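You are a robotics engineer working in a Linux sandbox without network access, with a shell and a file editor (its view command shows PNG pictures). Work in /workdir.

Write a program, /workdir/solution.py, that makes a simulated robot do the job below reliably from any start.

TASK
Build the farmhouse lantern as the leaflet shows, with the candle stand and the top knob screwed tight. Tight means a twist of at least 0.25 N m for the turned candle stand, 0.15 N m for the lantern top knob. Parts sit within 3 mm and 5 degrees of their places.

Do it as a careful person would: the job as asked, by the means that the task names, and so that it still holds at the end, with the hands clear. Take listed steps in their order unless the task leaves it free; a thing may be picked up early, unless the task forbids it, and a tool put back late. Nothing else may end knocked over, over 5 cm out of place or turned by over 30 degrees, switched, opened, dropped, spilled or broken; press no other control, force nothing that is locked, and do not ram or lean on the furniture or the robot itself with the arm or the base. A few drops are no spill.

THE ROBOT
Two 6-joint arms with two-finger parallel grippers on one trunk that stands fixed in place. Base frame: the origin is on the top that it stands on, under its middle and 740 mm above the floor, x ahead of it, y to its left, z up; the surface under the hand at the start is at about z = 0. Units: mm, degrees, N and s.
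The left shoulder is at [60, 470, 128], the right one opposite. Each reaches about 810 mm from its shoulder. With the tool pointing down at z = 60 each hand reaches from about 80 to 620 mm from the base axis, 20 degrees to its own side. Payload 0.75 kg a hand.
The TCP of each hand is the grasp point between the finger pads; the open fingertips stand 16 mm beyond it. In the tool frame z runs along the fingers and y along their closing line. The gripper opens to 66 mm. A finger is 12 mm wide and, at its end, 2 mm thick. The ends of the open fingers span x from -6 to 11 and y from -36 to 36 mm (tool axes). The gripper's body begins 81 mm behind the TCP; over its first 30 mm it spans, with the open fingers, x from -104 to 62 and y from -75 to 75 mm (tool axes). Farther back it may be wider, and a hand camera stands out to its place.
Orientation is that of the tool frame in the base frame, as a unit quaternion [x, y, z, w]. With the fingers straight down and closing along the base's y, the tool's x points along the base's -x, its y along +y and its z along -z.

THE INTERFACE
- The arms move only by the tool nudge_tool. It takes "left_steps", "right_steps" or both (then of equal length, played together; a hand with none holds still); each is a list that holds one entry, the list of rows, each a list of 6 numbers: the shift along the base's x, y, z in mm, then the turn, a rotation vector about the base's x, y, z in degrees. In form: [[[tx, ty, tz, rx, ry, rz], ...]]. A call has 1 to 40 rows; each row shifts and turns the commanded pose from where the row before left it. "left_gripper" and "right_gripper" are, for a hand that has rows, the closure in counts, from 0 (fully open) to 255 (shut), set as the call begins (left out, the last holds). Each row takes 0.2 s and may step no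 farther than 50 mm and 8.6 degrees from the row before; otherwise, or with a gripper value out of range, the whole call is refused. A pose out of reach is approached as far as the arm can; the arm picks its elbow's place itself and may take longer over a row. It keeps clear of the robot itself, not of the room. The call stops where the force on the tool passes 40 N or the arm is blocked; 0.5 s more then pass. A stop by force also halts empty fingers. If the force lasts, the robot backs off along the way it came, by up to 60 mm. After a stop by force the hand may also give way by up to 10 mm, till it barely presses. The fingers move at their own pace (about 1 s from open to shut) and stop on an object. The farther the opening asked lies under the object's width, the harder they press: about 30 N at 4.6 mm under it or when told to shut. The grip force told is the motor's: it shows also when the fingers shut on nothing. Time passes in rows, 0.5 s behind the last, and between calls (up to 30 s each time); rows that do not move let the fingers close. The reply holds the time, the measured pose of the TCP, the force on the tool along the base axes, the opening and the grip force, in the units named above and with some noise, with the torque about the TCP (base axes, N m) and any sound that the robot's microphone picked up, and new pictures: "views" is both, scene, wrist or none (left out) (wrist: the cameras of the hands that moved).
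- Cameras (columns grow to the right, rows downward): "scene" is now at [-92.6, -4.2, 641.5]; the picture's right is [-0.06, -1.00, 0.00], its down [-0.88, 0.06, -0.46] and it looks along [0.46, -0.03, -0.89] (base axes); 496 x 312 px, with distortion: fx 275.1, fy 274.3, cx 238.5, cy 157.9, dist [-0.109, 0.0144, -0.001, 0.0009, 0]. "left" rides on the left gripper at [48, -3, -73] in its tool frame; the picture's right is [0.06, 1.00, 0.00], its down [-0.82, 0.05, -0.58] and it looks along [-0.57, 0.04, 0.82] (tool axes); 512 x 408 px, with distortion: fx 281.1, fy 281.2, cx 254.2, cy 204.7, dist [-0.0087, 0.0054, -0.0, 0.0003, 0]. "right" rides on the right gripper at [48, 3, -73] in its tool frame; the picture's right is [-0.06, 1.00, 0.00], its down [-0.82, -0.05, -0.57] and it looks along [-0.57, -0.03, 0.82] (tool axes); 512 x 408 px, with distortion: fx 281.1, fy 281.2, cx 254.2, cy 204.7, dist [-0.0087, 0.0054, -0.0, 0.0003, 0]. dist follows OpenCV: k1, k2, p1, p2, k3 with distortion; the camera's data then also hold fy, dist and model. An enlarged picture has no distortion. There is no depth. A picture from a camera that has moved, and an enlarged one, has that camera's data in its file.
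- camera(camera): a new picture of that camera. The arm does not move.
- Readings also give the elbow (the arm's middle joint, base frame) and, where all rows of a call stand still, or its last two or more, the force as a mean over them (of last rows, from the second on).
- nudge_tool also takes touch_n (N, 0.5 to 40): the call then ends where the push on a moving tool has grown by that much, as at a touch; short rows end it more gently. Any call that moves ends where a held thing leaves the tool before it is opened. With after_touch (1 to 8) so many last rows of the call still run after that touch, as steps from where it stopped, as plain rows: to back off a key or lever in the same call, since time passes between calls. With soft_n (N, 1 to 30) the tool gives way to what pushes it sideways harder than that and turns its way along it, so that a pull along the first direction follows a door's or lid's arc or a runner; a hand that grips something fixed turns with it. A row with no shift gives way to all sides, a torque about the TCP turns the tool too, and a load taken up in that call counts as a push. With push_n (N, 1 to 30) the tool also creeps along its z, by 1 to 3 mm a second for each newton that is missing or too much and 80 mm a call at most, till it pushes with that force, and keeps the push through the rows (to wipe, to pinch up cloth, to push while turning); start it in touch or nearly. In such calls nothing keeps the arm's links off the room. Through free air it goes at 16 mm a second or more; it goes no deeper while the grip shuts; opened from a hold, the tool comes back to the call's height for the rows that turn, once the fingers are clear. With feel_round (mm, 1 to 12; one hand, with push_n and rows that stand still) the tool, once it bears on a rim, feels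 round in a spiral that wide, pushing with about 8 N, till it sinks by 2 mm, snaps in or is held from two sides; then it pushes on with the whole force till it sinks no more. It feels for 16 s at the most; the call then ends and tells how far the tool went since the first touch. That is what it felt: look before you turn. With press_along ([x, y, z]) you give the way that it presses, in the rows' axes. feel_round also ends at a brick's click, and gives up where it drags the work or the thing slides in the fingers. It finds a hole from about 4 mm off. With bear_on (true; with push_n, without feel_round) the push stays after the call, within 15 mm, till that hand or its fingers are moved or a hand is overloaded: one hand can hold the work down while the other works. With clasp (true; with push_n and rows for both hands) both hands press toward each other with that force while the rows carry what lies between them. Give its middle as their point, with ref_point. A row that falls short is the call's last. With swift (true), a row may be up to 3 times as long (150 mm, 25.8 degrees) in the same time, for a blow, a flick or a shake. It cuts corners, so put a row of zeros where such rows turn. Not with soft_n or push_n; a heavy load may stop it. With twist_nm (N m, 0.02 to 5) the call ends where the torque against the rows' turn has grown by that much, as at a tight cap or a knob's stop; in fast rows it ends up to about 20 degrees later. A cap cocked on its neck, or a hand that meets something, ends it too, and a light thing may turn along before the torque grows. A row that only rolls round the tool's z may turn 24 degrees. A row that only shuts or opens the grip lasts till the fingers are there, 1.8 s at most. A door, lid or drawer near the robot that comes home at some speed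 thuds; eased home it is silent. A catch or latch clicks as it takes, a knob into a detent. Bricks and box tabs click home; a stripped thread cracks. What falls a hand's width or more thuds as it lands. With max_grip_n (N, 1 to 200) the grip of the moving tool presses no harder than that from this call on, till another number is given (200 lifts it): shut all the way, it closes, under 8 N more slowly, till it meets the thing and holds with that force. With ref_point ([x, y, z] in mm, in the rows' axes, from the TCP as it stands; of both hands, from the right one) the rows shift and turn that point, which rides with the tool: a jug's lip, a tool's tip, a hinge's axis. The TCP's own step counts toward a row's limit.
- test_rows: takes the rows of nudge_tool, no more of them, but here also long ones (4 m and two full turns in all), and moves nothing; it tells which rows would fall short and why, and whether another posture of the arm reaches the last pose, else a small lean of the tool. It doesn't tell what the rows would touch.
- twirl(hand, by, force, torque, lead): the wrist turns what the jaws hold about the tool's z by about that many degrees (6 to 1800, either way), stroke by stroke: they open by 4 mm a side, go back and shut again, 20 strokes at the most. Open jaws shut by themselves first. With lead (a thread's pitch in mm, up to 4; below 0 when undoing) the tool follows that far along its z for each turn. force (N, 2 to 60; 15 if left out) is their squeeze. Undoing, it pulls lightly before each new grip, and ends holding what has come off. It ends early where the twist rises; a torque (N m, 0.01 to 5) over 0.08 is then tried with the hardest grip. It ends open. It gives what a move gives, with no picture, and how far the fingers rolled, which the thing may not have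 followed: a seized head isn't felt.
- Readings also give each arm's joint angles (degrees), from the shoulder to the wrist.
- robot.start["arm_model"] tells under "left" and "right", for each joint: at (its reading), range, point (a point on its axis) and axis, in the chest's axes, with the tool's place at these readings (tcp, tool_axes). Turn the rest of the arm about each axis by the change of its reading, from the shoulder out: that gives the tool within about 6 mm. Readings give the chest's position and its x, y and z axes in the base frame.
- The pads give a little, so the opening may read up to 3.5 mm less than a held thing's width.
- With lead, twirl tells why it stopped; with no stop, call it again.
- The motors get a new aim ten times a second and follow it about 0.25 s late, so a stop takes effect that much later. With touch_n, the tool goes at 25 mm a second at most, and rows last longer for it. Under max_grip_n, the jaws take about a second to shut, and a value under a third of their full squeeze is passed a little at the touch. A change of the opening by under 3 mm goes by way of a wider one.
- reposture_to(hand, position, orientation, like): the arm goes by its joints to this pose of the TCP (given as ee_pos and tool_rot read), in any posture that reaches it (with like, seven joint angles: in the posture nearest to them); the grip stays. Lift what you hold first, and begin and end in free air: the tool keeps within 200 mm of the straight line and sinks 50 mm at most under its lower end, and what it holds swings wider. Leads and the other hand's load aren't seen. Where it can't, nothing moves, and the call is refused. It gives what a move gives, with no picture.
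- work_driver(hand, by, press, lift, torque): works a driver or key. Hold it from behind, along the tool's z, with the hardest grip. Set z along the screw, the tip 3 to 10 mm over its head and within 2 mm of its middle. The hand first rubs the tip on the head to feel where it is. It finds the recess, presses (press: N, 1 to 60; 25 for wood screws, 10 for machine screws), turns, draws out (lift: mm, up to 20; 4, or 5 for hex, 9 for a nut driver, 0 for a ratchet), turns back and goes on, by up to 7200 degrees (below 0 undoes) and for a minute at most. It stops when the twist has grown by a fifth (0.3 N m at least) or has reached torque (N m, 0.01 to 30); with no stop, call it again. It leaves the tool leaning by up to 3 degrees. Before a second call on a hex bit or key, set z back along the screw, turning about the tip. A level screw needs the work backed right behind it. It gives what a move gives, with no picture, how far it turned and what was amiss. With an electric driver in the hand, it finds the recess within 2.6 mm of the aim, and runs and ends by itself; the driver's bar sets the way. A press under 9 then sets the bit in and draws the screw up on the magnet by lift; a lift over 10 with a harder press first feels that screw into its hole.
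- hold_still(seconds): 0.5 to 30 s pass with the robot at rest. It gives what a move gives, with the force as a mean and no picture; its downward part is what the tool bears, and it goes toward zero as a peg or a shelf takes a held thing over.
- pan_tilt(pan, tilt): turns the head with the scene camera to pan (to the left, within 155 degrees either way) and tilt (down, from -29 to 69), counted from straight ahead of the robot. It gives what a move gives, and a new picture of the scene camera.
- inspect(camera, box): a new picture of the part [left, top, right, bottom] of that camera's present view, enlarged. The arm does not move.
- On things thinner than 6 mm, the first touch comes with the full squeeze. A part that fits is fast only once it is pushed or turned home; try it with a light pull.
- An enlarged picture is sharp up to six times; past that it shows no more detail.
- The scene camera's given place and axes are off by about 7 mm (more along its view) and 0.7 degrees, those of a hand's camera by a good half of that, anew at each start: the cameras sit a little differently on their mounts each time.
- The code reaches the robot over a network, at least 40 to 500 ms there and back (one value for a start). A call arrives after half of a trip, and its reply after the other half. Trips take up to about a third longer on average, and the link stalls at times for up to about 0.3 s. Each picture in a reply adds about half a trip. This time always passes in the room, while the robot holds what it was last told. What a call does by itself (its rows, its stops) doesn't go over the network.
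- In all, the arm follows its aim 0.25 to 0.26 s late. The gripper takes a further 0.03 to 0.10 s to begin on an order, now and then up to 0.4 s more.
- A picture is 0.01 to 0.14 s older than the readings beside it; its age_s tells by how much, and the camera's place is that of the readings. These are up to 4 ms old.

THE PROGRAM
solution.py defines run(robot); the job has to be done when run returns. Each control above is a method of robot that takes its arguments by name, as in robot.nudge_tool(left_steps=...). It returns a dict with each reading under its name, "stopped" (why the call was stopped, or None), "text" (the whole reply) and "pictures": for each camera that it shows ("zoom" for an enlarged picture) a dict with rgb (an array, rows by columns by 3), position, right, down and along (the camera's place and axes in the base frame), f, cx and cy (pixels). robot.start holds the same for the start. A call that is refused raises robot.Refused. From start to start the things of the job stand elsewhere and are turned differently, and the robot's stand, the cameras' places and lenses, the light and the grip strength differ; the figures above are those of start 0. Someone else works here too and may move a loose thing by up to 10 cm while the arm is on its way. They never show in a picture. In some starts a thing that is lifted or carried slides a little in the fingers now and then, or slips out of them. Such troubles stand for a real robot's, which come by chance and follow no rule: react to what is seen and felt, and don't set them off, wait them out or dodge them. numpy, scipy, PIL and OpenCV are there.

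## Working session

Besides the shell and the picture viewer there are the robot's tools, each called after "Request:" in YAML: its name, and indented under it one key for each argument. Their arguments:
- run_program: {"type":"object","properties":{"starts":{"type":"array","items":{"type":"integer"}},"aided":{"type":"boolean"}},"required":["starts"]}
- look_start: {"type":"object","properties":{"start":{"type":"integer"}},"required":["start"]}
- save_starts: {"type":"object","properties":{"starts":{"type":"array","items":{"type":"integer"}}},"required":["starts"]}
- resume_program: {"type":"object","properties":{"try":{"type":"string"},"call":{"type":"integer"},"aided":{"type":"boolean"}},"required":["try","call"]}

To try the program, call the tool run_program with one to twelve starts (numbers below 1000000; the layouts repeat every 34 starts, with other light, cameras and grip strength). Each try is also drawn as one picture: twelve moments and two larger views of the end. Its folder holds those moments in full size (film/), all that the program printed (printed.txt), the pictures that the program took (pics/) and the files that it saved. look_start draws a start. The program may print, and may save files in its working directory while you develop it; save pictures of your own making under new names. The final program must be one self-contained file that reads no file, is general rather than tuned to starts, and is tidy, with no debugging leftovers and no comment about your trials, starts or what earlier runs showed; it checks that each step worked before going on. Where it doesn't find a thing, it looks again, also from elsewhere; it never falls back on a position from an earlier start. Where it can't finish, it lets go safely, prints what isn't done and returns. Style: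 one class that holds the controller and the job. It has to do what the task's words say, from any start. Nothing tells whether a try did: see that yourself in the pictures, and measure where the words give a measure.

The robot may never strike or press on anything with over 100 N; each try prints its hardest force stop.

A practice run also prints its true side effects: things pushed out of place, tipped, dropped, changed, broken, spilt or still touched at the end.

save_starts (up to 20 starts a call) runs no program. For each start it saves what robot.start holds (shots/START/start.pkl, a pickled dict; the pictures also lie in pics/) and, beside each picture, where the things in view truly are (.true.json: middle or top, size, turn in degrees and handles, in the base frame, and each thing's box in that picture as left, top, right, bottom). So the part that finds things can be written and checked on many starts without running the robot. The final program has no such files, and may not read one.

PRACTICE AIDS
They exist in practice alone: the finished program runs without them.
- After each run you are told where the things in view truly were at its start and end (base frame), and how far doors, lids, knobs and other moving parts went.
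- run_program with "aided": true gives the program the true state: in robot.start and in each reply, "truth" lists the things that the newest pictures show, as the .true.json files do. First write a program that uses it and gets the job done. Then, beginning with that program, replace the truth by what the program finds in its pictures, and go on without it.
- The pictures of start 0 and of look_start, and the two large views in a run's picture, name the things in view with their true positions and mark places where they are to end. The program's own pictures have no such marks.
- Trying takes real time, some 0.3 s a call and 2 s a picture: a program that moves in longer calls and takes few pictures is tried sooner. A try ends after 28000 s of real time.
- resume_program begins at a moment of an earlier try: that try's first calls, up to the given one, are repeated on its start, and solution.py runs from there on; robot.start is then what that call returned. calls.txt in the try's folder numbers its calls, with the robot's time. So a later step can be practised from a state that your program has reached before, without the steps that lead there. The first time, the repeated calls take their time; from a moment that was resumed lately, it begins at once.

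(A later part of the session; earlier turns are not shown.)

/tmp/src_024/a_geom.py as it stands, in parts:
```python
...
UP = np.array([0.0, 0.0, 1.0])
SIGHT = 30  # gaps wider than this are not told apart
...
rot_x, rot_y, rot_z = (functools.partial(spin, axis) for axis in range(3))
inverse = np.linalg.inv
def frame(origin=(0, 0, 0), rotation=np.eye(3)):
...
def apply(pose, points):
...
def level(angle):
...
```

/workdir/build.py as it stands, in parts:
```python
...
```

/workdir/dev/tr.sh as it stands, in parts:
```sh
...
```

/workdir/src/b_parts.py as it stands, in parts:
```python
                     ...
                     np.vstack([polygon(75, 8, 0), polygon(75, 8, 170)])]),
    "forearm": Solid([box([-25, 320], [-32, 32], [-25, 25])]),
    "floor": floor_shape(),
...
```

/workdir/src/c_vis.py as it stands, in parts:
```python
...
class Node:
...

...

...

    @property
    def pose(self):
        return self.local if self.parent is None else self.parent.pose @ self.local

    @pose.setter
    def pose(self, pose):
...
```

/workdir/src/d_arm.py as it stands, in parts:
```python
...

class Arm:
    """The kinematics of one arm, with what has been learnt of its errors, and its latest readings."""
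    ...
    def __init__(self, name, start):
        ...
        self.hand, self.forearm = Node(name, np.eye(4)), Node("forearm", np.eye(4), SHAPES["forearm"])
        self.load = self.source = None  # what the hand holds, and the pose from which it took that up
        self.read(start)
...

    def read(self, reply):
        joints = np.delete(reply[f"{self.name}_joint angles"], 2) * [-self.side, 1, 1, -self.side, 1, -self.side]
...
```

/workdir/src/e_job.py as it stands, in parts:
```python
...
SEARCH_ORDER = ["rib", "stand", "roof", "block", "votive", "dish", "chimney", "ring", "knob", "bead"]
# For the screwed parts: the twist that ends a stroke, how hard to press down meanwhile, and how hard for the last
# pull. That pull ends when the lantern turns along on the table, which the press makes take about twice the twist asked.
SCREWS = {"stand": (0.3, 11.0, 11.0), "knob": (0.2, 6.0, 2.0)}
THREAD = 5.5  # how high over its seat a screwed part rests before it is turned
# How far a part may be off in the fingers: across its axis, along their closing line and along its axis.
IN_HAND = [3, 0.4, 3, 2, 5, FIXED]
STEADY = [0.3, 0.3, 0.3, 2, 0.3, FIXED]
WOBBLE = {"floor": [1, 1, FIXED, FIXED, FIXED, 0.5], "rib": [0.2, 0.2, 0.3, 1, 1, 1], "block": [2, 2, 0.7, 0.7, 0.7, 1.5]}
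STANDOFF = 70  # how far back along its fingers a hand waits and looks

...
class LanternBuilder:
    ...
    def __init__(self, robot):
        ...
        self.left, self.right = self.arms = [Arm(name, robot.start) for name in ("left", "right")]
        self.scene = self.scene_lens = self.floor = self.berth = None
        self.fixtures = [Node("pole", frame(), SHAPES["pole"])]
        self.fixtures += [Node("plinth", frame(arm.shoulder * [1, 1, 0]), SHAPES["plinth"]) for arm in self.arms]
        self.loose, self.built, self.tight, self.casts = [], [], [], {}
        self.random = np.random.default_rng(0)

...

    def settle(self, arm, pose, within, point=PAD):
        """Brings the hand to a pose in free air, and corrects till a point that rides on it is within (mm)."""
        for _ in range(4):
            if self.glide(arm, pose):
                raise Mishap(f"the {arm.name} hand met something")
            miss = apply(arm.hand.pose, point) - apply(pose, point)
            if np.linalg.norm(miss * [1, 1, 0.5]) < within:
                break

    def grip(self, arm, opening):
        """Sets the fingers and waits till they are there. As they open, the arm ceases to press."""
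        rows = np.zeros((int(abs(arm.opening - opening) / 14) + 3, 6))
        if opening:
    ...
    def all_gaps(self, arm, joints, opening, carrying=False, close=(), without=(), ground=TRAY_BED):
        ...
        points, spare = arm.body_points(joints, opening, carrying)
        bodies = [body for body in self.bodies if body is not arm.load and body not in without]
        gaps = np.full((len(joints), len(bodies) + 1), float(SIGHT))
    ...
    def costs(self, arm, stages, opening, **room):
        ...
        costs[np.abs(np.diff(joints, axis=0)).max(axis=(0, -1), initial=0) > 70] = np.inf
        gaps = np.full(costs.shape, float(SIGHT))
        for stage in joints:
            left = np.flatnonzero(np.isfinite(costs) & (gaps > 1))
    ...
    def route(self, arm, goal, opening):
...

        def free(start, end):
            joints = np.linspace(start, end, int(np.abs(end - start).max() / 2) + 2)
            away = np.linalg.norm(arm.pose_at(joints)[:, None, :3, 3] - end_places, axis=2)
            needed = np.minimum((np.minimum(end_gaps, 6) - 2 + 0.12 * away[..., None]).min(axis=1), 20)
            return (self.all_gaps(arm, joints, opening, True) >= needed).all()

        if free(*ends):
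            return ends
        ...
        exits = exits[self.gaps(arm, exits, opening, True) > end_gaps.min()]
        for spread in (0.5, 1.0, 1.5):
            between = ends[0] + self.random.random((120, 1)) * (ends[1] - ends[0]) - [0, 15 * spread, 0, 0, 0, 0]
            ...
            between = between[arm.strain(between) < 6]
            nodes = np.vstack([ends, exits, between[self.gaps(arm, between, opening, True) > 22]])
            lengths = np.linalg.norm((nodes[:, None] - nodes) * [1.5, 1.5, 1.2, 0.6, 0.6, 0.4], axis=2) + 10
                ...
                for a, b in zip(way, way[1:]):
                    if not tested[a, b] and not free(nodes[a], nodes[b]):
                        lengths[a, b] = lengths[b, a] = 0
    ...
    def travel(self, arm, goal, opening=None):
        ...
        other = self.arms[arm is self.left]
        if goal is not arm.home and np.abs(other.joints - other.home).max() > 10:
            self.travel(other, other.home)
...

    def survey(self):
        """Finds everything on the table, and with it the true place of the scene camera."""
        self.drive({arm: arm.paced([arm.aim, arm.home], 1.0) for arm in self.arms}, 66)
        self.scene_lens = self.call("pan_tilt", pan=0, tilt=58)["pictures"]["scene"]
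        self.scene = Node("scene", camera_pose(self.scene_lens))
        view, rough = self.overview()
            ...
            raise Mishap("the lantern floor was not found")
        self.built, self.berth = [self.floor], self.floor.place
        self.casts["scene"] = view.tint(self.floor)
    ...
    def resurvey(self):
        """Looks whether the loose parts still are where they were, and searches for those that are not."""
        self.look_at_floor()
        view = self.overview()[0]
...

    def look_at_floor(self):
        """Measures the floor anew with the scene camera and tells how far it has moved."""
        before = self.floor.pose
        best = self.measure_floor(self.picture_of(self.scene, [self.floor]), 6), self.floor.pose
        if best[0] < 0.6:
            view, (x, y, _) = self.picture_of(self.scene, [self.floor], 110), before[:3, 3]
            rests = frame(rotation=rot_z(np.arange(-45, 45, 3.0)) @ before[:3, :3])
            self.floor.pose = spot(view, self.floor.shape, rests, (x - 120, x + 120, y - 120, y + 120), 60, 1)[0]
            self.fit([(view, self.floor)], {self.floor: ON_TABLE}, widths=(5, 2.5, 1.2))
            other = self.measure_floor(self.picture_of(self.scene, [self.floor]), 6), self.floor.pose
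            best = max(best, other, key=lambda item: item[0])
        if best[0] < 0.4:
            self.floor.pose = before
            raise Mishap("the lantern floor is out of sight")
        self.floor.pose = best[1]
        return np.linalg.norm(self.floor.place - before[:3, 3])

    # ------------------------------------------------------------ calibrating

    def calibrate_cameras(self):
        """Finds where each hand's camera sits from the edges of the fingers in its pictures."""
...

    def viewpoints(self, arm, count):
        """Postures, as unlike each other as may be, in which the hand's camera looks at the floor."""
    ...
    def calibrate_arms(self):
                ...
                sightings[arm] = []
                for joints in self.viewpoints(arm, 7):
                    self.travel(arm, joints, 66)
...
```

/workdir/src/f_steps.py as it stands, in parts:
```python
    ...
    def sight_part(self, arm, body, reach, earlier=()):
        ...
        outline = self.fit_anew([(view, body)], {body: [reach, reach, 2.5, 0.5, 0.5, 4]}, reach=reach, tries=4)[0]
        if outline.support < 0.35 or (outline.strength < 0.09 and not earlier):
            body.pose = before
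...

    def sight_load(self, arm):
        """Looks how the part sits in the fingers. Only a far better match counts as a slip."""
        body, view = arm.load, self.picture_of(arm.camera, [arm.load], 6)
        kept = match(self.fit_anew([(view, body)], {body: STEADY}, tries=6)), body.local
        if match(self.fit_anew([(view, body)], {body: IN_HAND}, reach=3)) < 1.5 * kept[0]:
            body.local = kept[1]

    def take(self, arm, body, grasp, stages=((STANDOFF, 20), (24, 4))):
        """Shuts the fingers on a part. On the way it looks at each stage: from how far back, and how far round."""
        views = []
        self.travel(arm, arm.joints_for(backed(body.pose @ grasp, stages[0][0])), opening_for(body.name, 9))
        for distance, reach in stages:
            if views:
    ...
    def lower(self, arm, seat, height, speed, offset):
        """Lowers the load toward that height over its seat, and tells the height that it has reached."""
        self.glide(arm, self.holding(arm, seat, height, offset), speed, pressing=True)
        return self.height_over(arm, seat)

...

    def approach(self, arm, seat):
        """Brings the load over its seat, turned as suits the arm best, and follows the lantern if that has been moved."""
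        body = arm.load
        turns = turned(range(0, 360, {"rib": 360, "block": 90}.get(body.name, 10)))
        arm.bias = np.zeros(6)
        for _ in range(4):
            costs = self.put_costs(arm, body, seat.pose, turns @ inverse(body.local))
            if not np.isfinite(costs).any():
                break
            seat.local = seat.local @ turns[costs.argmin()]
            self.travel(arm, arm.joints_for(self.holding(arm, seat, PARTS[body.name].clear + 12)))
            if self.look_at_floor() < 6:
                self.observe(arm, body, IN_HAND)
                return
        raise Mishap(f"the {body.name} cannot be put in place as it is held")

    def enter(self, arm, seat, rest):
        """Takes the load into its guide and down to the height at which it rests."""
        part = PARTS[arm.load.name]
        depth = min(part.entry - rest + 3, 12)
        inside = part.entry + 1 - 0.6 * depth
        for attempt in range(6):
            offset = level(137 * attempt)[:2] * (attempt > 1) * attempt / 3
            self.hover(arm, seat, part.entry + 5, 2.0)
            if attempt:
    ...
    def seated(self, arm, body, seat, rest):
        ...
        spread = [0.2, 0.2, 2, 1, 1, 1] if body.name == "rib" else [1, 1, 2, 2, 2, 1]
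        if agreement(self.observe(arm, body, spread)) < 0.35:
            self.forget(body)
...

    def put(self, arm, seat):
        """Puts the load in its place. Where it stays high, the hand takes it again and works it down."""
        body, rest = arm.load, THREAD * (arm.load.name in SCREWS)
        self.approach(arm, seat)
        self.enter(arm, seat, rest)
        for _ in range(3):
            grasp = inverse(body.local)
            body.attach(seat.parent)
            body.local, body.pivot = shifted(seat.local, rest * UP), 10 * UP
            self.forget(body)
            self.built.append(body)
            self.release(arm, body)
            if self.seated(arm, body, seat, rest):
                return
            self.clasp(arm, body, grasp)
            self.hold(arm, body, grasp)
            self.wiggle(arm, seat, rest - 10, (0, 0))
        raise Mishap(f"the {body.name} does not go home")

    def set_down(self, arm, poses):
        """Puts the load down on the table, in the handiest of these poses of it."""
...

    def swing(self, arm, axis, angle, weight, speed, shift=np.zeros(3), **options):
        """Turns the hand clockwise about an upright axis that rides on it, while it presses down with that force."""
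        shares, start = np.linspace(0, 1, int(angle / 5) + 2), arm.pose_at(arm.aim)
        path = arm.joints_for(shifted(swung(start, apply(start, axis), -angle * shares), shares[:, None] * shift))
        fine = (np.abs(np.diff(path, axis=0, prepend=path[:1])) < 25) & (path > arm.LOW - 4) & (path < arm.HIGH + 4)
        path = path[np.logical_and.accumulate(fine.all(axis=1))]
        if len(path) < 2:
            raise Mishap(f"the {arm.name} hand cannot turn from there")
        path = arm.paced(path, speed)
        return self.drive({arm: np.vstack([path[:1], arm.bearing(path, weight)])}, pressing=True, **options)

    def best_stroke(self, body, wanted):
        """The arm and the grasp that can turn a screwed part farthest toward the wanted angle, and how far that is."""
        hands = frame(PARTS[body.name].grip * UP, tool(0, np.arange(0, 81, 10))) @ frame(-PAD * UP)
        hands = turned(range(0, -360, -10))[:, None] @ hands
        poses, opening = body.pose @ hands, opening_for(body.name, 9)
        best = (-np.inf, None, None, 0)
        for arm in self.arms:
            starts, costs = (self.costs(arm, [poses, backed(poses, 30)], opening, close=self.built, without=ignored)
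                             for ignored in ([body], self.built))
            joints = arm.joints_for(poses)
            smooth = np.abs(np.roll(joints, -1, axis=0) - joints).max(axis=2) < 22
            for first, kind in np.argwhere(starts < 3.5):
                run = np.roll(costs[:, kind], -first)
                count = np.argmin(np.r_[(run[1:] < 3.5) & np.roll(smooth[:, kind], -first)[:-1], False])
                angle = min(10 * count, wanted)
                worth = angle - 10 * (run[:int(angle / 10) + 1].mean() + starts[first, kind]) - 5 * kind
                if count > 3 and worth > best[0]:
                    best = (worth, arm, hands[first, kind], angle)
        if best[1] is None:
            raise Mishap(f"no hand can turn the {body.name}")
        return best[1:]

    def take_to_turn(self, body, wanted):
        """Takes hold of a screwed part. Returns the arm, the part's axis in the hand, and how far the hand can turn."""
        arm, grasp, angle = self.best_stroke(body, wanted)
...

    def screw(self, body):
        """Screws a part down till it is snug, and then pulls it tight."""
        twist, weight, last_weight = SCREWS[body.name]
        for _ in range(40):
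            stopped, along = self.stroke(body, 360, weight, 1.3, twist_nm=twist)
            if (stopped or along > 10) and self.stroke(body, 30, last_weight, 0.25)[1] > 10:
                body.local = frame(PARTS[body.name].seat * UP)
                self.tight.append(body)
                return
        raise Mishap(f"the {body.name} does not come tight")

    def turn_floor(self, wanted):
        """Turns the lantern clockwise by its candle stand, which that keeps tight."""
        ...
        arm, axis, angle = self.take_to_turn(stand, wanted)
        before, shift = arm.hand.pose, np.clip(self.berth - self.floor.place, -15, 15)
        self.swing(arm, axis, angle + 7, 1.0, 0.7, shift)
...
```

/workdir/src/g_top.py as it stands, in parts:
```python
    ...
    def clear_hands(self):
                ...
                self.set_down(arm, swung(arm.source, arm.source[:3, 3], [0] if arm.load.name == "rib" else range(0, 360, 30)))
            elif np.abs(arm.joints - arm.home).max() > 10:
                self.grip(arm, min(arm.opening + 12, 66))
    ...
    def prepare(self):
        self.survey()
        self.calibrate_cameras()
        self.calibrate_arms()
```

```bash
cd /workdir/dev && cat > t21.py <<'E'
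from lib import *
st=pickle.load(open('/workdir/shots/0/start.pkl','rb'))
for run in ('024_1','024_5','023_3'):
    L=Log(run); b=LanternBuilder(type('R',(),{'start':st})); rows=[]
    cmd={a.name:toolpose(L[0][2],a.name) for a in b.arms}
    for n in sorted(L):
        name,k,r=L[n]
        if name!='nudge_tool': continue
        for a in b.arms:
            if a.name+'_steps' not in k: continue
            S=np.array(k[a.name+'_steps'][0]); a.read(r)
            if r['stopped']: cmd[a.name]=toolpose(r,a.name); continue
            for s in S: cmd[a.name]=stepped(cmd[a.name],s)
            q=a.reading_for(cmd[a.name]); rows.append((n,a.side,np.abs(S).sum(),*q,*(a.joints-q),r[a.name+'_grip_width'],r[a.name+'_gripper_force'],*(np.array(r[a.name+'_ee_pos'])-cmd[a.name][:3,3])))
    R=np.array(rows); del L
    for side in (1,-1):
        X=R[(R[:,1]==side)&(R[:,2]>150)&(R[:,16]<5)]; q=X[:,3:9]; a=b.left; el,wr,T=a.links(q)
        rad=lambda P:np.hypot(*(P[:,:2]-a.shoulder[:2]).T)
        print(run,side,len(X),'offset mean',X[:,9:15].mean(0),'sd',X[:,9:15].std(0),'z',X[:,19].mean().round(1),X[:,19].std().round(1))
        for j,F in ((1,np.c_[rad(wr)/300,0*q[:,0]+1]),(2,np.c_[(rad(wr)-rad(el))/300,0*q[:,0]+1])):
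            c=np.linalg.lstsq(F,X[:,9+j],rcond=None)[0]; print('    joint',j,c,'res',(X[:,9+j]-F@c).std().round(2))
        Y=R[(R[:,1]==side)&(R[:,2]>150)&(R[:,16]>5)]; print('    loaded',len(Y),Y[:,9:15].mean(0),Y[:,9:15].std(0),Y[:,19].mean().round(1),Y[:,19].std().round(1))
E
python3 t21.py; cd ..; W=200 dev/tr.sh 24 5 'travel|settle' 346 400 | head -20
```

```text
024_1 1 14 offset mean [ 0.7   0.05 -0.89 -0.67  1.16  0.69] sd [1.02 0.81 1.39 1.77 1.4  1.92] z 2.9 3.7
    joint 1 [-0.31  0.4 ] res 0.8
    joint 2 [ 1.67 -1.99] res 1.24
    loaded 3 [ 0.12  0.4   0.    0.6   1.16 -1.01] [0.14 0.56 1.07 0.47 1.17 0.38] -2.2 1.7
024_1 -1 40 offset mean [ 0.21  1.51 -1.7  -0.31  2.01 -0.25] sd [0.9  1.74 2.05 1.23 1.78 1.31] z -5.9 13.4
    joint 1 [ 1.68 -0.93] res 1.55
    joint 2 [-0.24 -1.5 ] res 2.05
    loaded 11 [-0.46 -2.15  4.85 -1.39 -2.99 -0.6 ] [1.14 4.27 9.81 1.81 7.37 1.  ] -3.4 14.0
024_5 1 43 offset mean [-0.24  0.56 -1.41 -0.26  1.65 -1.22] sd [1.05 1.1  1.13 2.19 1.34 2.81] z 2.9 4.2
    joint 1 [0.22 0.31] res 1.09
    joint 2 [ 0.63 -1.83] res 1.1
    loaded 15 [ 0.05  0.34 -1.61 -0.63  1.54 -0.91] [0.63 0.65 0.65 0.93 2.06 1.62] 3.2 8.1
024_5 -1 25 offset mean [ 3.28 -2.43 -2.26  0.54  4.71  2.51] sd [5.36 4.95 4.48 4.21 6.79 5.32] z 19.5 30.3
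    joint 1 [ 3.43 -5.9 ] res 4.72
    joint 2 [ 6.46 -6.21] res 3.95
    loaded 6 [ 3.02  1.41 -7.42 -1.41  6.07  3.84] [ 3.2   7.2  13.63  4.15  8.28  4.7 ] 20.2 32.1
023_3 1 22 offset mean [ 1.07  0.03 -1.16 -0.57  1.41  0.62] sd [0.93 1.02 1.28 1.9  1.27 2.1 ] z 4.8 3.7
    joint 1 [-0.56  0.57] res 0.99
    joint 2 [ 1.87 -2.21] res 1.03
    loaded 4 [ 0.33 -0.75 -0.24  1.08  1.27 -1.49] [0.18 0.4  0.24 0.76 0.12 0.84] 7.3 1.8
023_3 -1 27 offset mean [-0.28  0.4  -0.37  0.24  0.68 -0.49] sd [0.71 0.67 0.68 0.64 0.94 1.32] z -1.0 4.2
    joint 1 [ 0.79 -0.35] res 0.59
    joint 2 [ 0.2  -0.48] res 0.67
    loaded 9 [-0.13  0.29 -0.51 -1.4   1.22  0.13] [0.37 0.38 0.43 3.84 0.86 3.49] 0.2 3.8
 349 780s travel right [ 69.8 -19.4 143. -29.5 82. 138.3] 66 -> [ 70.6 -20. 140.7 -29.5 87.2 137.2]
 351 783s settle right [ 221.9 -405.4 73.7] 2.50 -> [-0.9 0.4 0.8 -0.4 0.3 -0.1]
 356 787s settle right [ 230.4 -418.2 55.4] 1.50 -> [-6.6 11.2 15. 0.1 0.2 0.1]
 360 800s travel right [-20.3 -36.4 102.5 3.6 104.5 -19.1] -> [-19.6 -36.3 102.5 3.3 105. -18. ]
 380 819s travel right [ -49.5 -24.1 146.7 35.7 79.7 -132.5] 66 -> [ -49.4 -23.5 146.4 35.7 80.3 -132.3]
 384 828s travel right [-20.3 -36.4 102.5 3.6 104.5 -19.1] -> [-20.3 -36. 102.2 3.3 104.9 -19.7]
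```

```bash
cd /workdir && python3 - <<'E'
import re,glob,collections
S=collections.defaultdict(list); Ld=collections.defaultdict(list)
for f in sorted(glob.glob('runs/02[034]_start*/trace.txt')):
    L=open(f).read().split('\n')
    for i,l in enumerate(L):
        m=re.match(r'\s*(\d+)\s+\d+s seated \w+ (\w+)',l)
        if m and i>2:
            s=re.findall(r'(\w):%s ([\d.]+)/(\d+)'%m[2][:3],L[i-2]); S[m[2]].append(' '.join('%s/%s'%(a[1][1:],a[2]) for a in s[-3:]))
        m=re.match(r'\s*(\d+)\s+\d+s sight_load.*\w:(\w+) ([\d.]+)/(\d+) w [\d.]+ match (\d+) (\d+)',l)
        if m: Ld[m[2]].append(m[3][1:])
for k,v in S.items(): print(k,' | '.join(v))
for k,v in Ld.items(): print(k,' '.join(v[:45]))
E
grep -h 'lower\|wiggle' runs/02[034]_start*/trace.txt | grep -v MISHAP | sed -E 's/.*s (lower|wiggle) \w+ (\w+) ([-0-9.]+).*F \[([^]]*)\].*/\2 \1 \3 \4/' | awk '{k=$1" "$2" "$3; v[k]=v[k]" "int($6)} END{for(k in v) print k":"v[k]}' | sort
```

```text
rib .78/172 .77/172 .72/197 | .88/160 .85/160 .46/202 | .86/177 .86/177 .63/202 | .86/162 .81/162 .89/195 | .78/167 .78/167 .89/200 | .75/169 .78/169 .93/188 | .81/173 .80/173 .87/198 | .91/140 .87/140 .66/87 | .84/164 .84/164 .86/195 | .85/171 .84/171 .76/136
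block .93/232 .93/232 .88/270 | .91/224 .90/224
roof .99/179 .98/179 .95/145
dish .87/231 .76/231 .82/186 | .87/217 .82/217 .74/182 | .85/229 .83/228 .88/89 | .88/224 .82/224 .75/240 | .85/216 .78/216 .82/28 | .87/230 .77/229 .75/244
stand .96/362 .89/362 .83/77 | .96/358 .81/358 .78/265 | .96/357 .88/357 .87/204 | .94/360 .88/360 .86/362 | .96/359 .86/359 .84/38 | .97/358 .90/356 .76/94
votive .95/173 .84/173 .94/51 | .93/189 .90/189 .85/115 | .98/158 .91/158 .88/142
chimney .93/300 .82/300 .72/211 | .92/286 .79/286 .65/112 | .73/56 .46/37 .29/216
rib .94 .83 .80 .81 .93 .83 .84 .85 .93 .88 .77 .77 .83 .79 .80 .76 .76 .75 .69 .78 .83 .77 .75 .78 .83 .77 .91 .93 .95 .95 .93 .94 .96 .87 .90 .86 .91 .91 .95 .88 .91 .87 .80 .87 .83
blo .84 .94 .94 .98 .96 .62
roo .99 .98 .98 .95 .99
dis .87 .91 .91 .91 .88 .87 .91 .61 .85 .91 .87 .95 .92 .92 .90 .89 .85 .86 .89 .86 .86
sta .96 .98 .97 .96 .94 .93 .97 .94 .96 .97 .92 .92 .96 .95 .93 .92 .93 .93
vot .99 .96 .97 .98 .98 .97 .98 .98 .96
chi .99 .96 .98 .98 .96 .95 .95 .48 .25 .55
block lower -5.00: 4 4
block lower 1: 0 -2
chimney lower -3.00: 0 1 30
chimney lower -5.00: 7 5 28
chimney wiggle -5.00: 30
dish lower -5.00: 0 7 1 0 -1 0
dish lower 2: 0 -2 5 0 0 -1
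dish wiggle -7.00: 3
dish wiggle 0: 0 -1
rib lower -5.00: 7 1 21 2 4 4 2 4 2 2 5
rib lower 11: 0 2 6 6 8 12 17 13 1 1 1 6 0 6 6 6 4 5 5 5 3 4 4 3 8 7 6 6 -1 11 7 8 5 8 6 8
rib wiggle -7.00: 5 17 3
rib wiggle 9: -2 1 2 9 9 13 11 0 8 5 8 6 6 7 5 3 6 6 4 6 8 8 0 11 9 9 6 8 7 0
roof lower -5.00: 4
roof lower 37: 1
stand lower 0.50: 3 5 0 7 6 0
stand lower 2.50: 4 5 0 6 3 -2
votive lower -5.00: 7 0 1
votive lower 2: 0 -2 -1
```

```bash
cd /workdir && cat > dev/t22.py <<'E'
# cost of the steps as a function of the berth
from p1 import *
b=layout(0); b.fixtures=[x for x in b.fixtures if x.name!='tray']; b.loose=[]
def best(name,yaws=(0,30,60)):
    out=[]
    for a in b.arms:
        c=[]
        for y in yaws:
            b.floor.pose=frame(b.floor.place,rot_z(y)); x=Node(name,frame([0,0,-500]),SHAPES[name]); hands,dr=grasps(name)
            c.append((1.5*b.put_costs(a,x,b.seats(name)[0].pose,hands).min(0)+dr).min())
        out.append(np.median(c))
    return out
for x in (200,250,300,350,400):
    for y in (0,50,100,150):
        b.built=[b.floor]; b.floor.pose=frame([x,y,0]); stack(b,STEPS[:4]); s=''
        for p in turned(range(0,360,90))[:3]: b.built.append(Node('rib',p@frame([74,0,6]),SHAPES['rib'],b.floor))
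        r=[]
        for yaw in (0,30,60,90,120,150,180,210,240,270,300,330):
            b.floor.pose=frame([x,y,0],rot_z(yaw))
            try: r.append(b.best_stroke(b.part('stand'),90)[2])
            except Mishap: r.append(0)
        b.built.append(Node('rib',turned([270])[0]@frame([74,0,6]),SHAPES['rib'],b.floor))
        for n in STEPS[8:]:
            s+=' %s %4.1f %4.1f'%(n[:3],*best(n)); xx=Node(n,frame(PARTS[n].seat*UP),SHAPES[n],b.part(PARTS[n].support)); b.built.append(xx)
        try: k=b.best_stroke(b.part('knob'),372); k='%s %d t%d'%(k[0].name[0],k[2],180-lean_of(k[1]))
        except Mishap: k='-'
        print(x,y,s,'stroke',k,'turn',''.join(str(v//10) for v in r),flush=True)
E
cd dev; python3 t22.py; python3 - <<'E'
from p1 import *
for k in range(17):
    b=layout(k); print(k,b.floor.place[:2].round(),[t.place[:2].round().astype(int).tolist() for t in b.trays],' '.join('%s%d,%d'%(x.name[:2],*x.place[:2]) for x in b.loose if x.name!='rib' and np.linalg.norm(x.place-b.floor.place)<200))
E
```

```text
200 0  blo  0.0  0.0 roo  0.0  0.0 rin  0.5  0.5 bea  0.0  0.0 kno  0.0  0.0 stroke l 140 t40 turn 846758847846
200 50  blo  0.0  0.0 roo  0.0  0.2 rin  0.0  1.1 bea  0.0  0.2 kno  0.0  0.2 stroke l 170 t40 turn 946857958946
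200 100  blo  0.0  0.2 roo  0.0  0.5 rin  0.0  1.6 bea  0.0  0.5 kno  0.0  0.5 stroke l 320 t0 turn 947958969989
200 150  blo  0.0  0.7 roo  0.0  1.2 rin  0.0  1.8 bea  0.0  1.1 kno  0.0  1.1 stroke l 330 t0 turn 999988989989
250 0  blo  0.0  0.0 roo  0.0  0.0 rin  0.6  0.6 bea  0.0  0.0 kno  0.1  0.1 stroke l 130 t40 turn 776677776586
250 50  blo  0.0  0.1 roo  0.0  0.2 rin  0.0  1.4 bea  0.0  0.2 kno  0.0  0.2 stroke l 160 t40 turn 786886989886
250 100  blo  0.0  0.4 roo  0.0  0.5 rin  0.0  1.6 bea  0.0  0.5 kno  0.0  0.6 stroke l 280 t0 turn 989976978979
250 150  blo  0.0  1.1 roo  0.0  1.3 rin  0.0  1.8 bea  0.0  1.3 kno  0.0  1.3 stroke l 320 t0 turn 999997979979
300 0  blo  0.0  0.0 roo  0.2  0.2 rin  0.8  0.8 bea  0.2  0.2 kno  0.2  0.2 stroke r 120 t40 turn 677667667567
300 50  blo  0.0  0.2 roo  0.0  0.4 rin  0.3  1.6 bea  0.0  0.4 kno  0.0  0.5 stroke l 150 t40 turn 776774778776
300 100  blo  0.0  0.6 roo  0.0  0.8 rin  0.0  1.6 bea  0.0  0.8 kno  0.0  1.0 stroke l 160 t40 turn 889899878979
300 150  blo  0.0  1.6 roo  0.0  1.9 rin  0.0  2.0 bea  0.0  1.6 kno  0.0  1.9 stroke l 320 t0 turn 889899968969
350 0  blo  0.2  0.2 roo  0.2  0.2 rin  1.4  1.4 bea  0.2  0.2 kno  0.2  0.2 stroke l 90 t40 turn 656566564466
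350 50  blo  0.0  0.5 roo  0.0  0.5 rin  0.6  1.6 bea  0.0  0.5 kno  0.1  0.5 stroke l 120 t40 turn 674674678775
350 100  blo  0.0  1.0 roo  0.0  1.1 rin  0.1  1.7 bea  0.0  1.1 kno  0.0  1.1 stroke l 150 t40 turn 678678767768
350 150  blo  0.0  2.8 roo  0.0  2.3 rin  0.0  2.3 bea  0.0  2.3 kno  0.0  2.6 stroke l 170 t30 turn 789799869969
400 0  blo  0.2  0.2 roo  0.5  0.5 rin  1.6  1.6 bea  0.5  0.5 kno  0.5  0.5 stroke l 100 t50 turn 550450450456
400 50  blo  0.0  0.6 roo  0.2  0.9 rin  1.2  1.6 bea  0.2  0.9 kno  0.2  1.0 stroke l 110 t40 turn 560560564660
400 100  blo  0.0  1.6 roo  0.0  1.8 rin  0.6  2.2 bea  0.0  1.8 kno  0.0  1.8 stroke l 130 t40 turn 578568667768
400 150  blo  0.0  3.7 roo  0.0  3.6 rin  0.0  3.5 bea  0.0  3.5 kno  0.0  3.9 stroke l 150 t40 turn 678688697869
0 [384.   6.] [[314, 380], [370, -285]] vo471,-130 kn242,66
1 [392. -12.] [[370, -335], [370, 295]] ch389,-175
2 [287. 127.] [[370, -235], [370, 395]] st196,-35 kn164,268
3 [180. -90.] [[370, -385], [370, 245]] bl358,-120 kn127,86
4 [303.  66.] [[370, -235]] 
5 [333.  87.] [[370, -235]] vo423,-66
6 [311.   9.] [[370, -335]] vo346,-140
7 [368. 125.] [[370, -235], [370, 395]] ri195,142 be405,-22
8 [404.  39.] [[282, -267]] 
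9 [263.  11.] [[320, -335], [320, 295]] ch278,-155
10 [334.  93.] [[370, -235]] 
11 [379.  90.] [[370, -235], [364, 407]] vo437,-73
12 [393. -23.] [[370, -335]] be257,-57
13 [389.  54.] [[370, -235]] 
14 [344. 146.] [[370, -235], [355, 394]] bl327,-21 st437,-9
15 [372.  -6.] [[370, -335], [370, 295]] vo474,-141 ch221,-58 be294,-168
16 [233.  89.] [[321, 344], [320, -285]] ch415,90 bl210,-70
```

```bash
cd /workdir && cat > dev/ed.py <<'E'
def sub(f,a,b):
    f='/workdir/src/'+[x for x in __import__('os').listdir('/workdir/src') if x.startswith(f)][0]
    s=open(f).read(); assert s.count(a)==1,(f,s.count(a),a[:80]); open(f,'w').write(s.replace(a,b))
def method(f,name,new):
    "replaces a method of the builder"
    import re
    f='/workdir/src/'+[x for x in __import__('os').listdir('/workdir/src') if x.startswith(f)][0]
    s=open(f).read(); m=list(re.finditer(r'^    def %s\(.*?(?=^    def |^    @|^    # ---|^\S|\Z)'%name,s,re.S|re.M)); assert len(m)==1,(name,len(m))
    open(f,'w').write(s[:m[0].start()]+(new.strip('\n')+'\n\n' if new else '')+s[m[0].end():])
E
cd dev && python3 - <<'E'
from ed import *
sub('b','''    "forearm": Solid(''','''    "zone": Lathe([(0, 0), (119, 0), (119, 85), (0, 85)]),  # the robot keeps its hand out of this, round the plinth
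    "forearm": Solid(''')
sub('d','''        self.load = self.source = None''','''        self.zone = Node("zone", frame(self.shoulder * [1, 1, 0]), SHAPES["zone"])
        self.load = self.source = None''')
sub('d','''    def read(self, reply):''','''    @property
    def away(self):
        return np.abs(self.joints - self.home).max() > 10

    def read(self, reply):''')
sub('e','''bodies = [body for body in self.bodies if body is not arm.load and body not in without]''','''bodies = [body for body in self.bodies + [arm.zone] if body is not arm.load and body not in without]''')
sub('e','''        self.scene = self.scene_lens = self.floor = self.berth = None
        self.fixtures = [Node("pole", frame(), SHAPES["pole"])]
        self.fixtures += [Node("plinth", frame(arm.shoulder * [1, 1, 0]), SHAPES["plinth"]) for arm in self.arms]
        self.loose, self.built, self.tight, self.casts = [], [], [], {}
''','''        self.scene = self.scene_lens = self.floor = self.site = None
        self.fixtures, self.loose, self.built, self.tight = [], [], [], []
        self.casts = {}  # for each camera, the tint that the lantern's floor has in its pictures
        self.wound = collections.Counter()  # how far each screwed part has been turned
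        self.setbacks = []  # poses of a hand at which the present step went wrong
''')
method('e','settle','''
    def settle(self, arm, pose, within, point=PAD):
        """Brings the hand to a pose in free air, and corrects till a point that rides on it is within (mm)."""
        for _ in range(4):
            if self.glide(arm, pose):
                raise Mishap(f"the {arm.name} hand met something")
            miss = np.linalg.norm((apply(arm.hand.pose, point) - apply(pose, point)) * [1, 1, 0.5])
            if miss < within:
                return
        if miss > within + 4:
            raise Mishap(f"the {arm.name} hand does not get there")
''')
sub('e','''        gaps = np.full(costs.shape, float(SIGHT))
''','''        for pose in self.setbacks:
            near = np.linalg.norm(stages[0][..., :3, 3] - pose[:3, 3], axis=-1) < 120
            costs += 3 * near * np.exp(5 * ((stages[0][..., :3, :3] * pose[:3, :3]).sum(axis=(-2, -1)) - 3))
        gaps = np.full(costs.shape, float(SIGHT))
''')
sub('e','''        def free(start, end):
            joints = np.linspace(start, end, int(np.abs(end - start).max() / 2) + 2)
            away = np.linalg.norm(arm.pose_at(joints)[:, None, :3, 3] - end_places, axis=2)
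            needed = np.minimum((np.minimum(end_gaps, 6) - 2 + 0.12 * away[..., None]).min(axis=1), 20)
            return (self.all_gaps(arm, joints, opening, True) >= needed).all()

        if free(*ends):''','''        def free(start, end, caution):
            joints = np.linspace(start, end, int(np.abs(end - start).max() / 2) + 2)
            away = np.linalg.norm(arm.pose_at(joints)[:, None, :3, 3] - end_places, axis=2)
            needed = (np.minimum(end_gaps, 15 * caution) - 2 + 0.2 * caution * away[..., None]).min(axis=1)
            needed = np.minimum(needed, 15 + 10 * caution)
            return all((self.all_gaps(arm, joints[part], opening, True) >= needed[part]).all()
                       for part in (slice(first, None, 4) for first in (1, 3, 0, 2) if first < len(joints)))

        if free(*ends, 1.0):''')
sub('e','''for spread in (0.5, 1.0, 1.5):''','''for spread, caution in ((0.5, 1.0), (1.0, 0.6), (1.5, 0.3)):''')
sub('e','''self.gaps(arm, between, opening, True) > 22]''','''self.gaps(arm, between, opening, True) > 17 + 10 * caution]''')
sub('e','''not free(nodes[a], nodes[b]):''','''not free(nodes[a], nodes[b], caution):''')
sub('e','''if goal is not arm.home and np.abs(other.joints - other.home).max() > 10:''','''if goal is not arm.home and other.away:''')
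sub('e','''    def survey(self):
        """Finds everything on the table, and with it the true place of the scene camera."""
        self.drive({arm: arm.paced([arm.aim, arm.home], 1.0) for arm in self.arms}, 66)
        self.scene_lens = self.call("pan_tilt", pan=0, tilt=58)["pictures"]["scene"]
''','''    def survey(self, pan, tilt):
        """Finds everything on the table, and with it the true place of the scene camera."""
        self.drive({arm: arm.paced([arm.aim, arm.home], 1.0) for arm in self.arms}, 66)
        self.loose, self.fixtures = [], [Node("pole", frame(), SHAPES["pole"])]
        self.fixtures += [Node("plinth", arm.zone.pose, SHAPES["plinth"]) for arm in self.arms]
        self.scene_lens = self.call("pan_tilt", pan=pan, tilt=tilt)["pictures"]["scene"]
''')
sub('e','''self.built, self.berth = [self.floor], self.floor.place''','''self.built, self.site = [self.floor], self.floor.place''')
method('e','look_at_floor','''
    def look_at_floor(self):
        """Measures the floor anew with the scene camera and tells how far it has moved.

        Where an arm hides it, it is taken to stand as it did."""
        before = self.floor.pose
        best = self.measure_floor(self.picture_of(self.scene, [self.floor]), 6), self.floor.pose
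        if best[0] < 0.55:
            view, (x, y, _) = self.picture_of(self.scene, [self.floor], 110), before[:3, 3]
            rests = frame(rotation=rot_z(np.arange(-45, 45, 3.0)) @ before[:3, :3])
            self.floor.pose = spot(view, self.floor.shape, rests, (x - 120, x + 120, y - 120, y + 120), 60, 1)[0]
            self.fit([(view, self.floor)], {self.floor: ON_TABLE}, widths=(5, 2.5, 1.2))
            quality = self.measure_floor(self.picture_of(self.scene, [self.floor]), 6)
            if quality > max(best[0] + 0.1, 0.5):
                best = quality, self.floor.pose
        self.floor.pose = best[1] if best[0] > 0.42 else before
        if best[0] <= 0.42 and not any(arm.away for arm in self.arms):
            raise Mishap("the lantern floor is out of sight")
        return np.linalg.norm(self.floor.place - before[:3, 3])
''')
method('e','viewpoints','''
    def viewpoints(self, arm, target, elevations, distances):
        """Free and easy postures in which the hand's camera looks at a point, the most ordinary first."""
        heading, elevation, roll, distance = np.array(list(itertools.product(
            heading_of(target - arm.shoulder) + np.arange(-60, 61, 30), elevations, (-100, -50, 0, 50, 100), distances))).T
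        axes = tool(heading, 90 - elevation, roll) @ rot_y(25)
        poses = frame(target - tool(heading, 90 - elevation)[..., 2] * distance[:, None] - axes @ arm.camera.local[:3, 3], axes)
        joints = arm.joints_for(poses)
        joints = joints[arm.strain(joints) < 2]
        if len(joints):
            joints = joints[self.gaps(arm, joints, 66) >= SIGHT - 1]
        return joints[np.abs(joints - joints.sum(axis=0) / max(len(joints), 1)).sum(axis=1).argsort()]
''')
sub('e','''for joints in self.viewpoints(arm, 7):''','''for joints in varied(self.viewpoints(arm, self.floor.place, (35, 50, 65, 80), (240, 310)), 7):''')
sub('d','''class Arm:''','''def varied(postures, count):
    """Some of the postures, as unlike each other as may be, in an order with short ways between them."""
    chosen = list(postures[:1])
    while len(chosen) < min(count, len(postures)):
        unlike = np.linalg.norm((postures[:, None] - chosen) * [2, 2, 2, 1, 1, 0.4], axis=2).min(axis=1)
        chosen.append(postures[unlike.argmax()])
    for index in range(1, len(chosen)):
        chosen[index:] = sorted(chosen[index:], key=lambda posture: np.abs(posture - chosen[index - 1]).max())
    return chosen


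class Arm:''')
sub('e','''# For the screwed parts: the twist that ends a stroke, how hard to press down meanwhile, and how hard for the last
# pull. That pull ends when the lantern turns along on the table, which the press makes take about twice the twist asked.
SCREWS = {"stand": (0.3, 11.0, 11.0), "knob": (0.2, 6.0, 2.0)}
THREAD = 5.5  # how high over its seat a screwed part rests before it is turned
''','''# For the screwed parts: the twist that ends a stroke, and how hard to press down so that the lantern stays put.
SCREWS = {"stand": (0.3, 11.0), "knob": (0.18, 4.0)}
THREAD, THREAD_TURN = 5.5, 1500  # how high over its seat a screwed part rests at first, and the turn that takes it down
HANDY = np.array([280.0, 90, 0])  # where the arms reach the lantern best
''')
sub('e','''STEADY = [0.3, 0.3, 0.3, 2, 0.3, FIXED]
''','''STEADY = [0.3, 0.3, 0.3, 2, 0.3, FIXED]
SLIPPED = [6, 0.4, 14, 3, 14, FIXED]
''')
# ---- steps
sub('f','''if outline.support < 0.35 or (outline.strength < 0.09 and not earlier):''','''if outline.support < 0.55 or outline.strength < 0.04:''')
method('f','sight_load','''
    def sight_load(self, arm):
        """Looks how the part sits in the fingers. Only a far better match counts as a slip."""
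        body, view = arm.load, self.picture_of(arm.camera, [arm.load], 10)
        outlines = self.fit_anew([(view, body)], {body: STEADY}, tries=6)
        fits, held = [(1.5 * match(outlines), body.local)], body.local
        for spread, tries in [(IN_HAND, 10)] + [(SLIPPED, 40)] * (outlines[0].support < 0.65):
            body.local = held
            outlines = self.fit_anew([(view, body)], {body: spread}, reach=3, tries=tries, scatter=spread)
            fits.append((match(outlines), body.local))
        body.local = max(fits, key=lambda item: item[0])[1]
''')
sub('f','''        self.glide(arm, self.holding(arm, seat, height, offset), speed, pressing=True)
        return''','''        self.glide(arm, self.holding(arm, seat, height, offset), speed, pressing=True, touch_n=20)
        return''')
method('f','approach','''
    def approach(self, arm, seat):
        """Brings the load over its seat, turned as suits the arm best, and follows the lantern if that has been moved."""
        body, part = arm.load, PARTS[arm.load.name]
        turns = turned(range(0, 360, {"rib": 360, "block": 90}.get(body.name, 10)))
        arm.bias = np.zeros(6)
        for _ in range(4):
            costs = self.put_costs(arm, body, seat.pose, turns @ inverse(body.local))
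            if not np.isfinite(costs).any():
                break
            seat.local = seat.local @ turns[costs.argmin()]
            goals = arm.joints_for(np.array([self.holding(arm, seat, part.clear + rise) for rise in (26, 19, 12)]))
            self.travel(arm, goals[np.isfinite(arm.strain(goals)).argmax()])
            if self.look_at_floor() < 6:
                self.observe(arm, body, IN_HAND)
                if part.clear > part.entry:
                    self.hover(arm, seat, part.clear + 7, 2.0)
                    self.observe(arm, body, IN_HAND)
                    self.hover(arm, seat, part.clear + 5, 1.5)
                    if self.glide(arm, self.holding(arm, seat, part.entry + 7), 0.15, touch_n=20):
                        raise Mishap(f"something is in the way of the {body.name}")
                return
        raise Mishap(f"the {body.name} cannot be put in place as it is held")
''')
sub('f','''if agreement(self.observe(arm, body, spread)) < 0.35:''','''if agreement(self.observe(arm, body, spread)) < 0.52:''')
method('f','put','''
    def put(self, arm, seat):
        """Puts the load in its place. Where it stays high, the hand takes it again and works it down."""
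        body, rest = arm.load, THREAD * (arm.load.name in SCREWS)
        self.approach(arm, seat)
        self.enter(arm, seat, rest)
        for attempt in range(3):
            grasp = inverse(body.local)
            body.attach(seat.parent)
            body.local, body.pivot = shifted(seat.local, rest * UP), 10 * UP
            self.forget(body)
            self.built.append(body)
            self.release(arm, body)
            if self.seated(arm, body, seat, rest + attempt / 2):
                return
            self.clasp(arm, body, grasp)
            self.hold(arm, body, grasp)
            self.wiggle(arm, seat, rest - 10, (0, 0))
        raise Mishap(f"the {body.name} does not go home")
''')
method('f','swing','''
    def swing(self, arm, axis, angle, weight, speed, shift=np.zeros(3), **options):
        """Turns the hand clockwise about an upright axis that rides on it, while it presses down with that force.

        Tells whether it was stopped, and how far it has turned."""
        shares, start = np.linspace(0, 1, int(angle / 5) + 2), arm.pose_at(arm.aim)
        path = arm.joints_for(shifted(swung(start, apply(start, axis), -angle * shares), shares[:, None] * shift))
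        fine = (np.abs(np.diff(path, axis=0, prepend=path[:1])) < 25) & (path > arm.LOW - 4) & (path < arm.HIGH + 4)
        path = path[np.logical_and.accumulate(fine.all(axis=1))]
        if len(path) < 2:
            return None, 0.0
        rows = arm.paced(path, speed)
        stopped = self.drive({arm: np.vstack([rows[:1], arm.bearing(rows, weight)])}, pressing=True, **options)
        return stopped, angle * shares[np.abs(path - arm.joints).sum(axis=1).argmin()]
''')
method('f','best_stroke','''
    def best_stroke(self, body, wanted):
        """The arm and the grasp that can turn a screwed part farthest toward the wanted angle, and how far that is."""
        hands = frame(PARTS[body.name].grip * UP, tool(0, np.arange(0, 81, 10))) @ frame(-PAD * UP)
        hands = turned(range(0, -360, -10))[:, None] @ hands
        poses, opening = body.pose @ hands, opening_for(body.name, 9)
        strokes = []
        for arm in self.arms:
            starts, costs = (self.costs(arm, [poses, backed(poses, 30)], opening, close=self.built, without=ignored)
                             for ignored in ([body], self.built))
            joints = arm.joints_for(poses)
            smooth = np.abs(np.roll(joints, -1, axis=0) - joints).max(axis=2) < 22
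            for limit, fewest, drawback in ((3.5, 4, 0), (9, 2, 500)):
                for first, kind in np.argwhere(starts < limit):
                    run = np.roll(costs[:, kind], -first)
                    count = np.argmin(np.r_[(run[1:] < limit) & np.roll(smooth[:, kind], -first)[:-1], False])
                    angle = min(10 * count, wanted)
                    worth = angle - 10 * (run[:int(angle / 10) + 1].mean() + starts[first, kind]) - 5 * kind
                    if count >= fewest:
                        strokes.append((worth - drawback, arm, hands[first, kind], angle))
        if not strokes:
            raise Mishap(f"no hand can turn the {body.name}")
        return max(strokes, key=lambda stroke: stroke[0])[1:]
''')
method('f','stroke','''
    def stroke(self, body, wanted):
        """Turns a screwed part on by one stroke, and pulls it further where it resists.

        Tells how far it turned freely, and whether it then held against the twist."""
        twist, weight = SCREWS[body.name]
        arm, axis, angle = self.take_to_turn(body, wanted)
        before = self.floor.pose
        stopped, angle = self.swing(arm, axis, angle - 12, weight, 1.3 if wanted > 90 else 0.5, twist_nm=twist)
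        if stopped:
            self.swing(arm, axis, 20, weight, 0.25)
        self.release(arm, body, 30)
        self.look_at_floor()
        along = -step_between(before, self.floor.pose)[5]
        return max(angle - along, 0), bool(stopped) or along > 15
''')
method('f','screw','''
    def screw(self, body):
        """Screws a part down till it has gone the thread's length and holds against the twist in stroke after stroke."""
        firm = 0
        while firm < (2 if self.wound[body.name] > 0.8 * THREAD_TURN else 6) and self.wound[body.name] < 1.6 * THREAD_TURN:
            angle, held = self.stroke(body, 90 if firm else 372)
            firm = held + firm * (held and angle < 45)
            self.wound[body.name] += max(angle, 10)
        body.local = frame(PARTS[body.name].seat * UP)
        self.tight.append(body)
''')
sub('f','''    def turn_floor(self, wanted):''','''    def room_at(self, places, without):
        """How far each of the places on the table is from everything else."""
        gaps = [body.shape.distance(apply(inverse(body.pose), places + 9 * UP)) if isinstance(body.shape, Solid)
                else np.linalg.norm((places - apply(body.pose, body.shape.middle))[:, :2], axis=1) - body.shape.radius
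                for body in self.bodies if body not in without]
        return np.min(gaps, axis=0)

    def berth(self):
        """A free place for the lantern, close to where it first stood, that the arms reach well."""
        places = self.site + np.array([radius * level(angle) for radius in (0, 14, 27, 40) for angle in range(0, 360, 20)])
        cramped = np.maximum(118 - self.room_at(places, self.built), 0)
        return places[(np.linalg.norm(places - HANDY, axis=1) + 5 * cramped).argmin()]

    def turn_floor(self, wanted):''')
sub('f','''np.clip(self.berth - self.floor.place, -15, 15)''','''np.clip(self.berth() - self.floor.place, -22, 22) * min(angle / 60, 1)''')
sub('g','''        self.survey()
''','''        self.survey(0, 58)
''')
sub('g','''            elif np.abs(arm.joints - arm.home).max() > 10:''','''            elif arm.away:''')
sub('g','''            if np.abs(arm.joints - arm.home).max() > 10:''','''            if arm.away:''')
E
cd .. && python3 build.py x5
```

```text
(no output)
```

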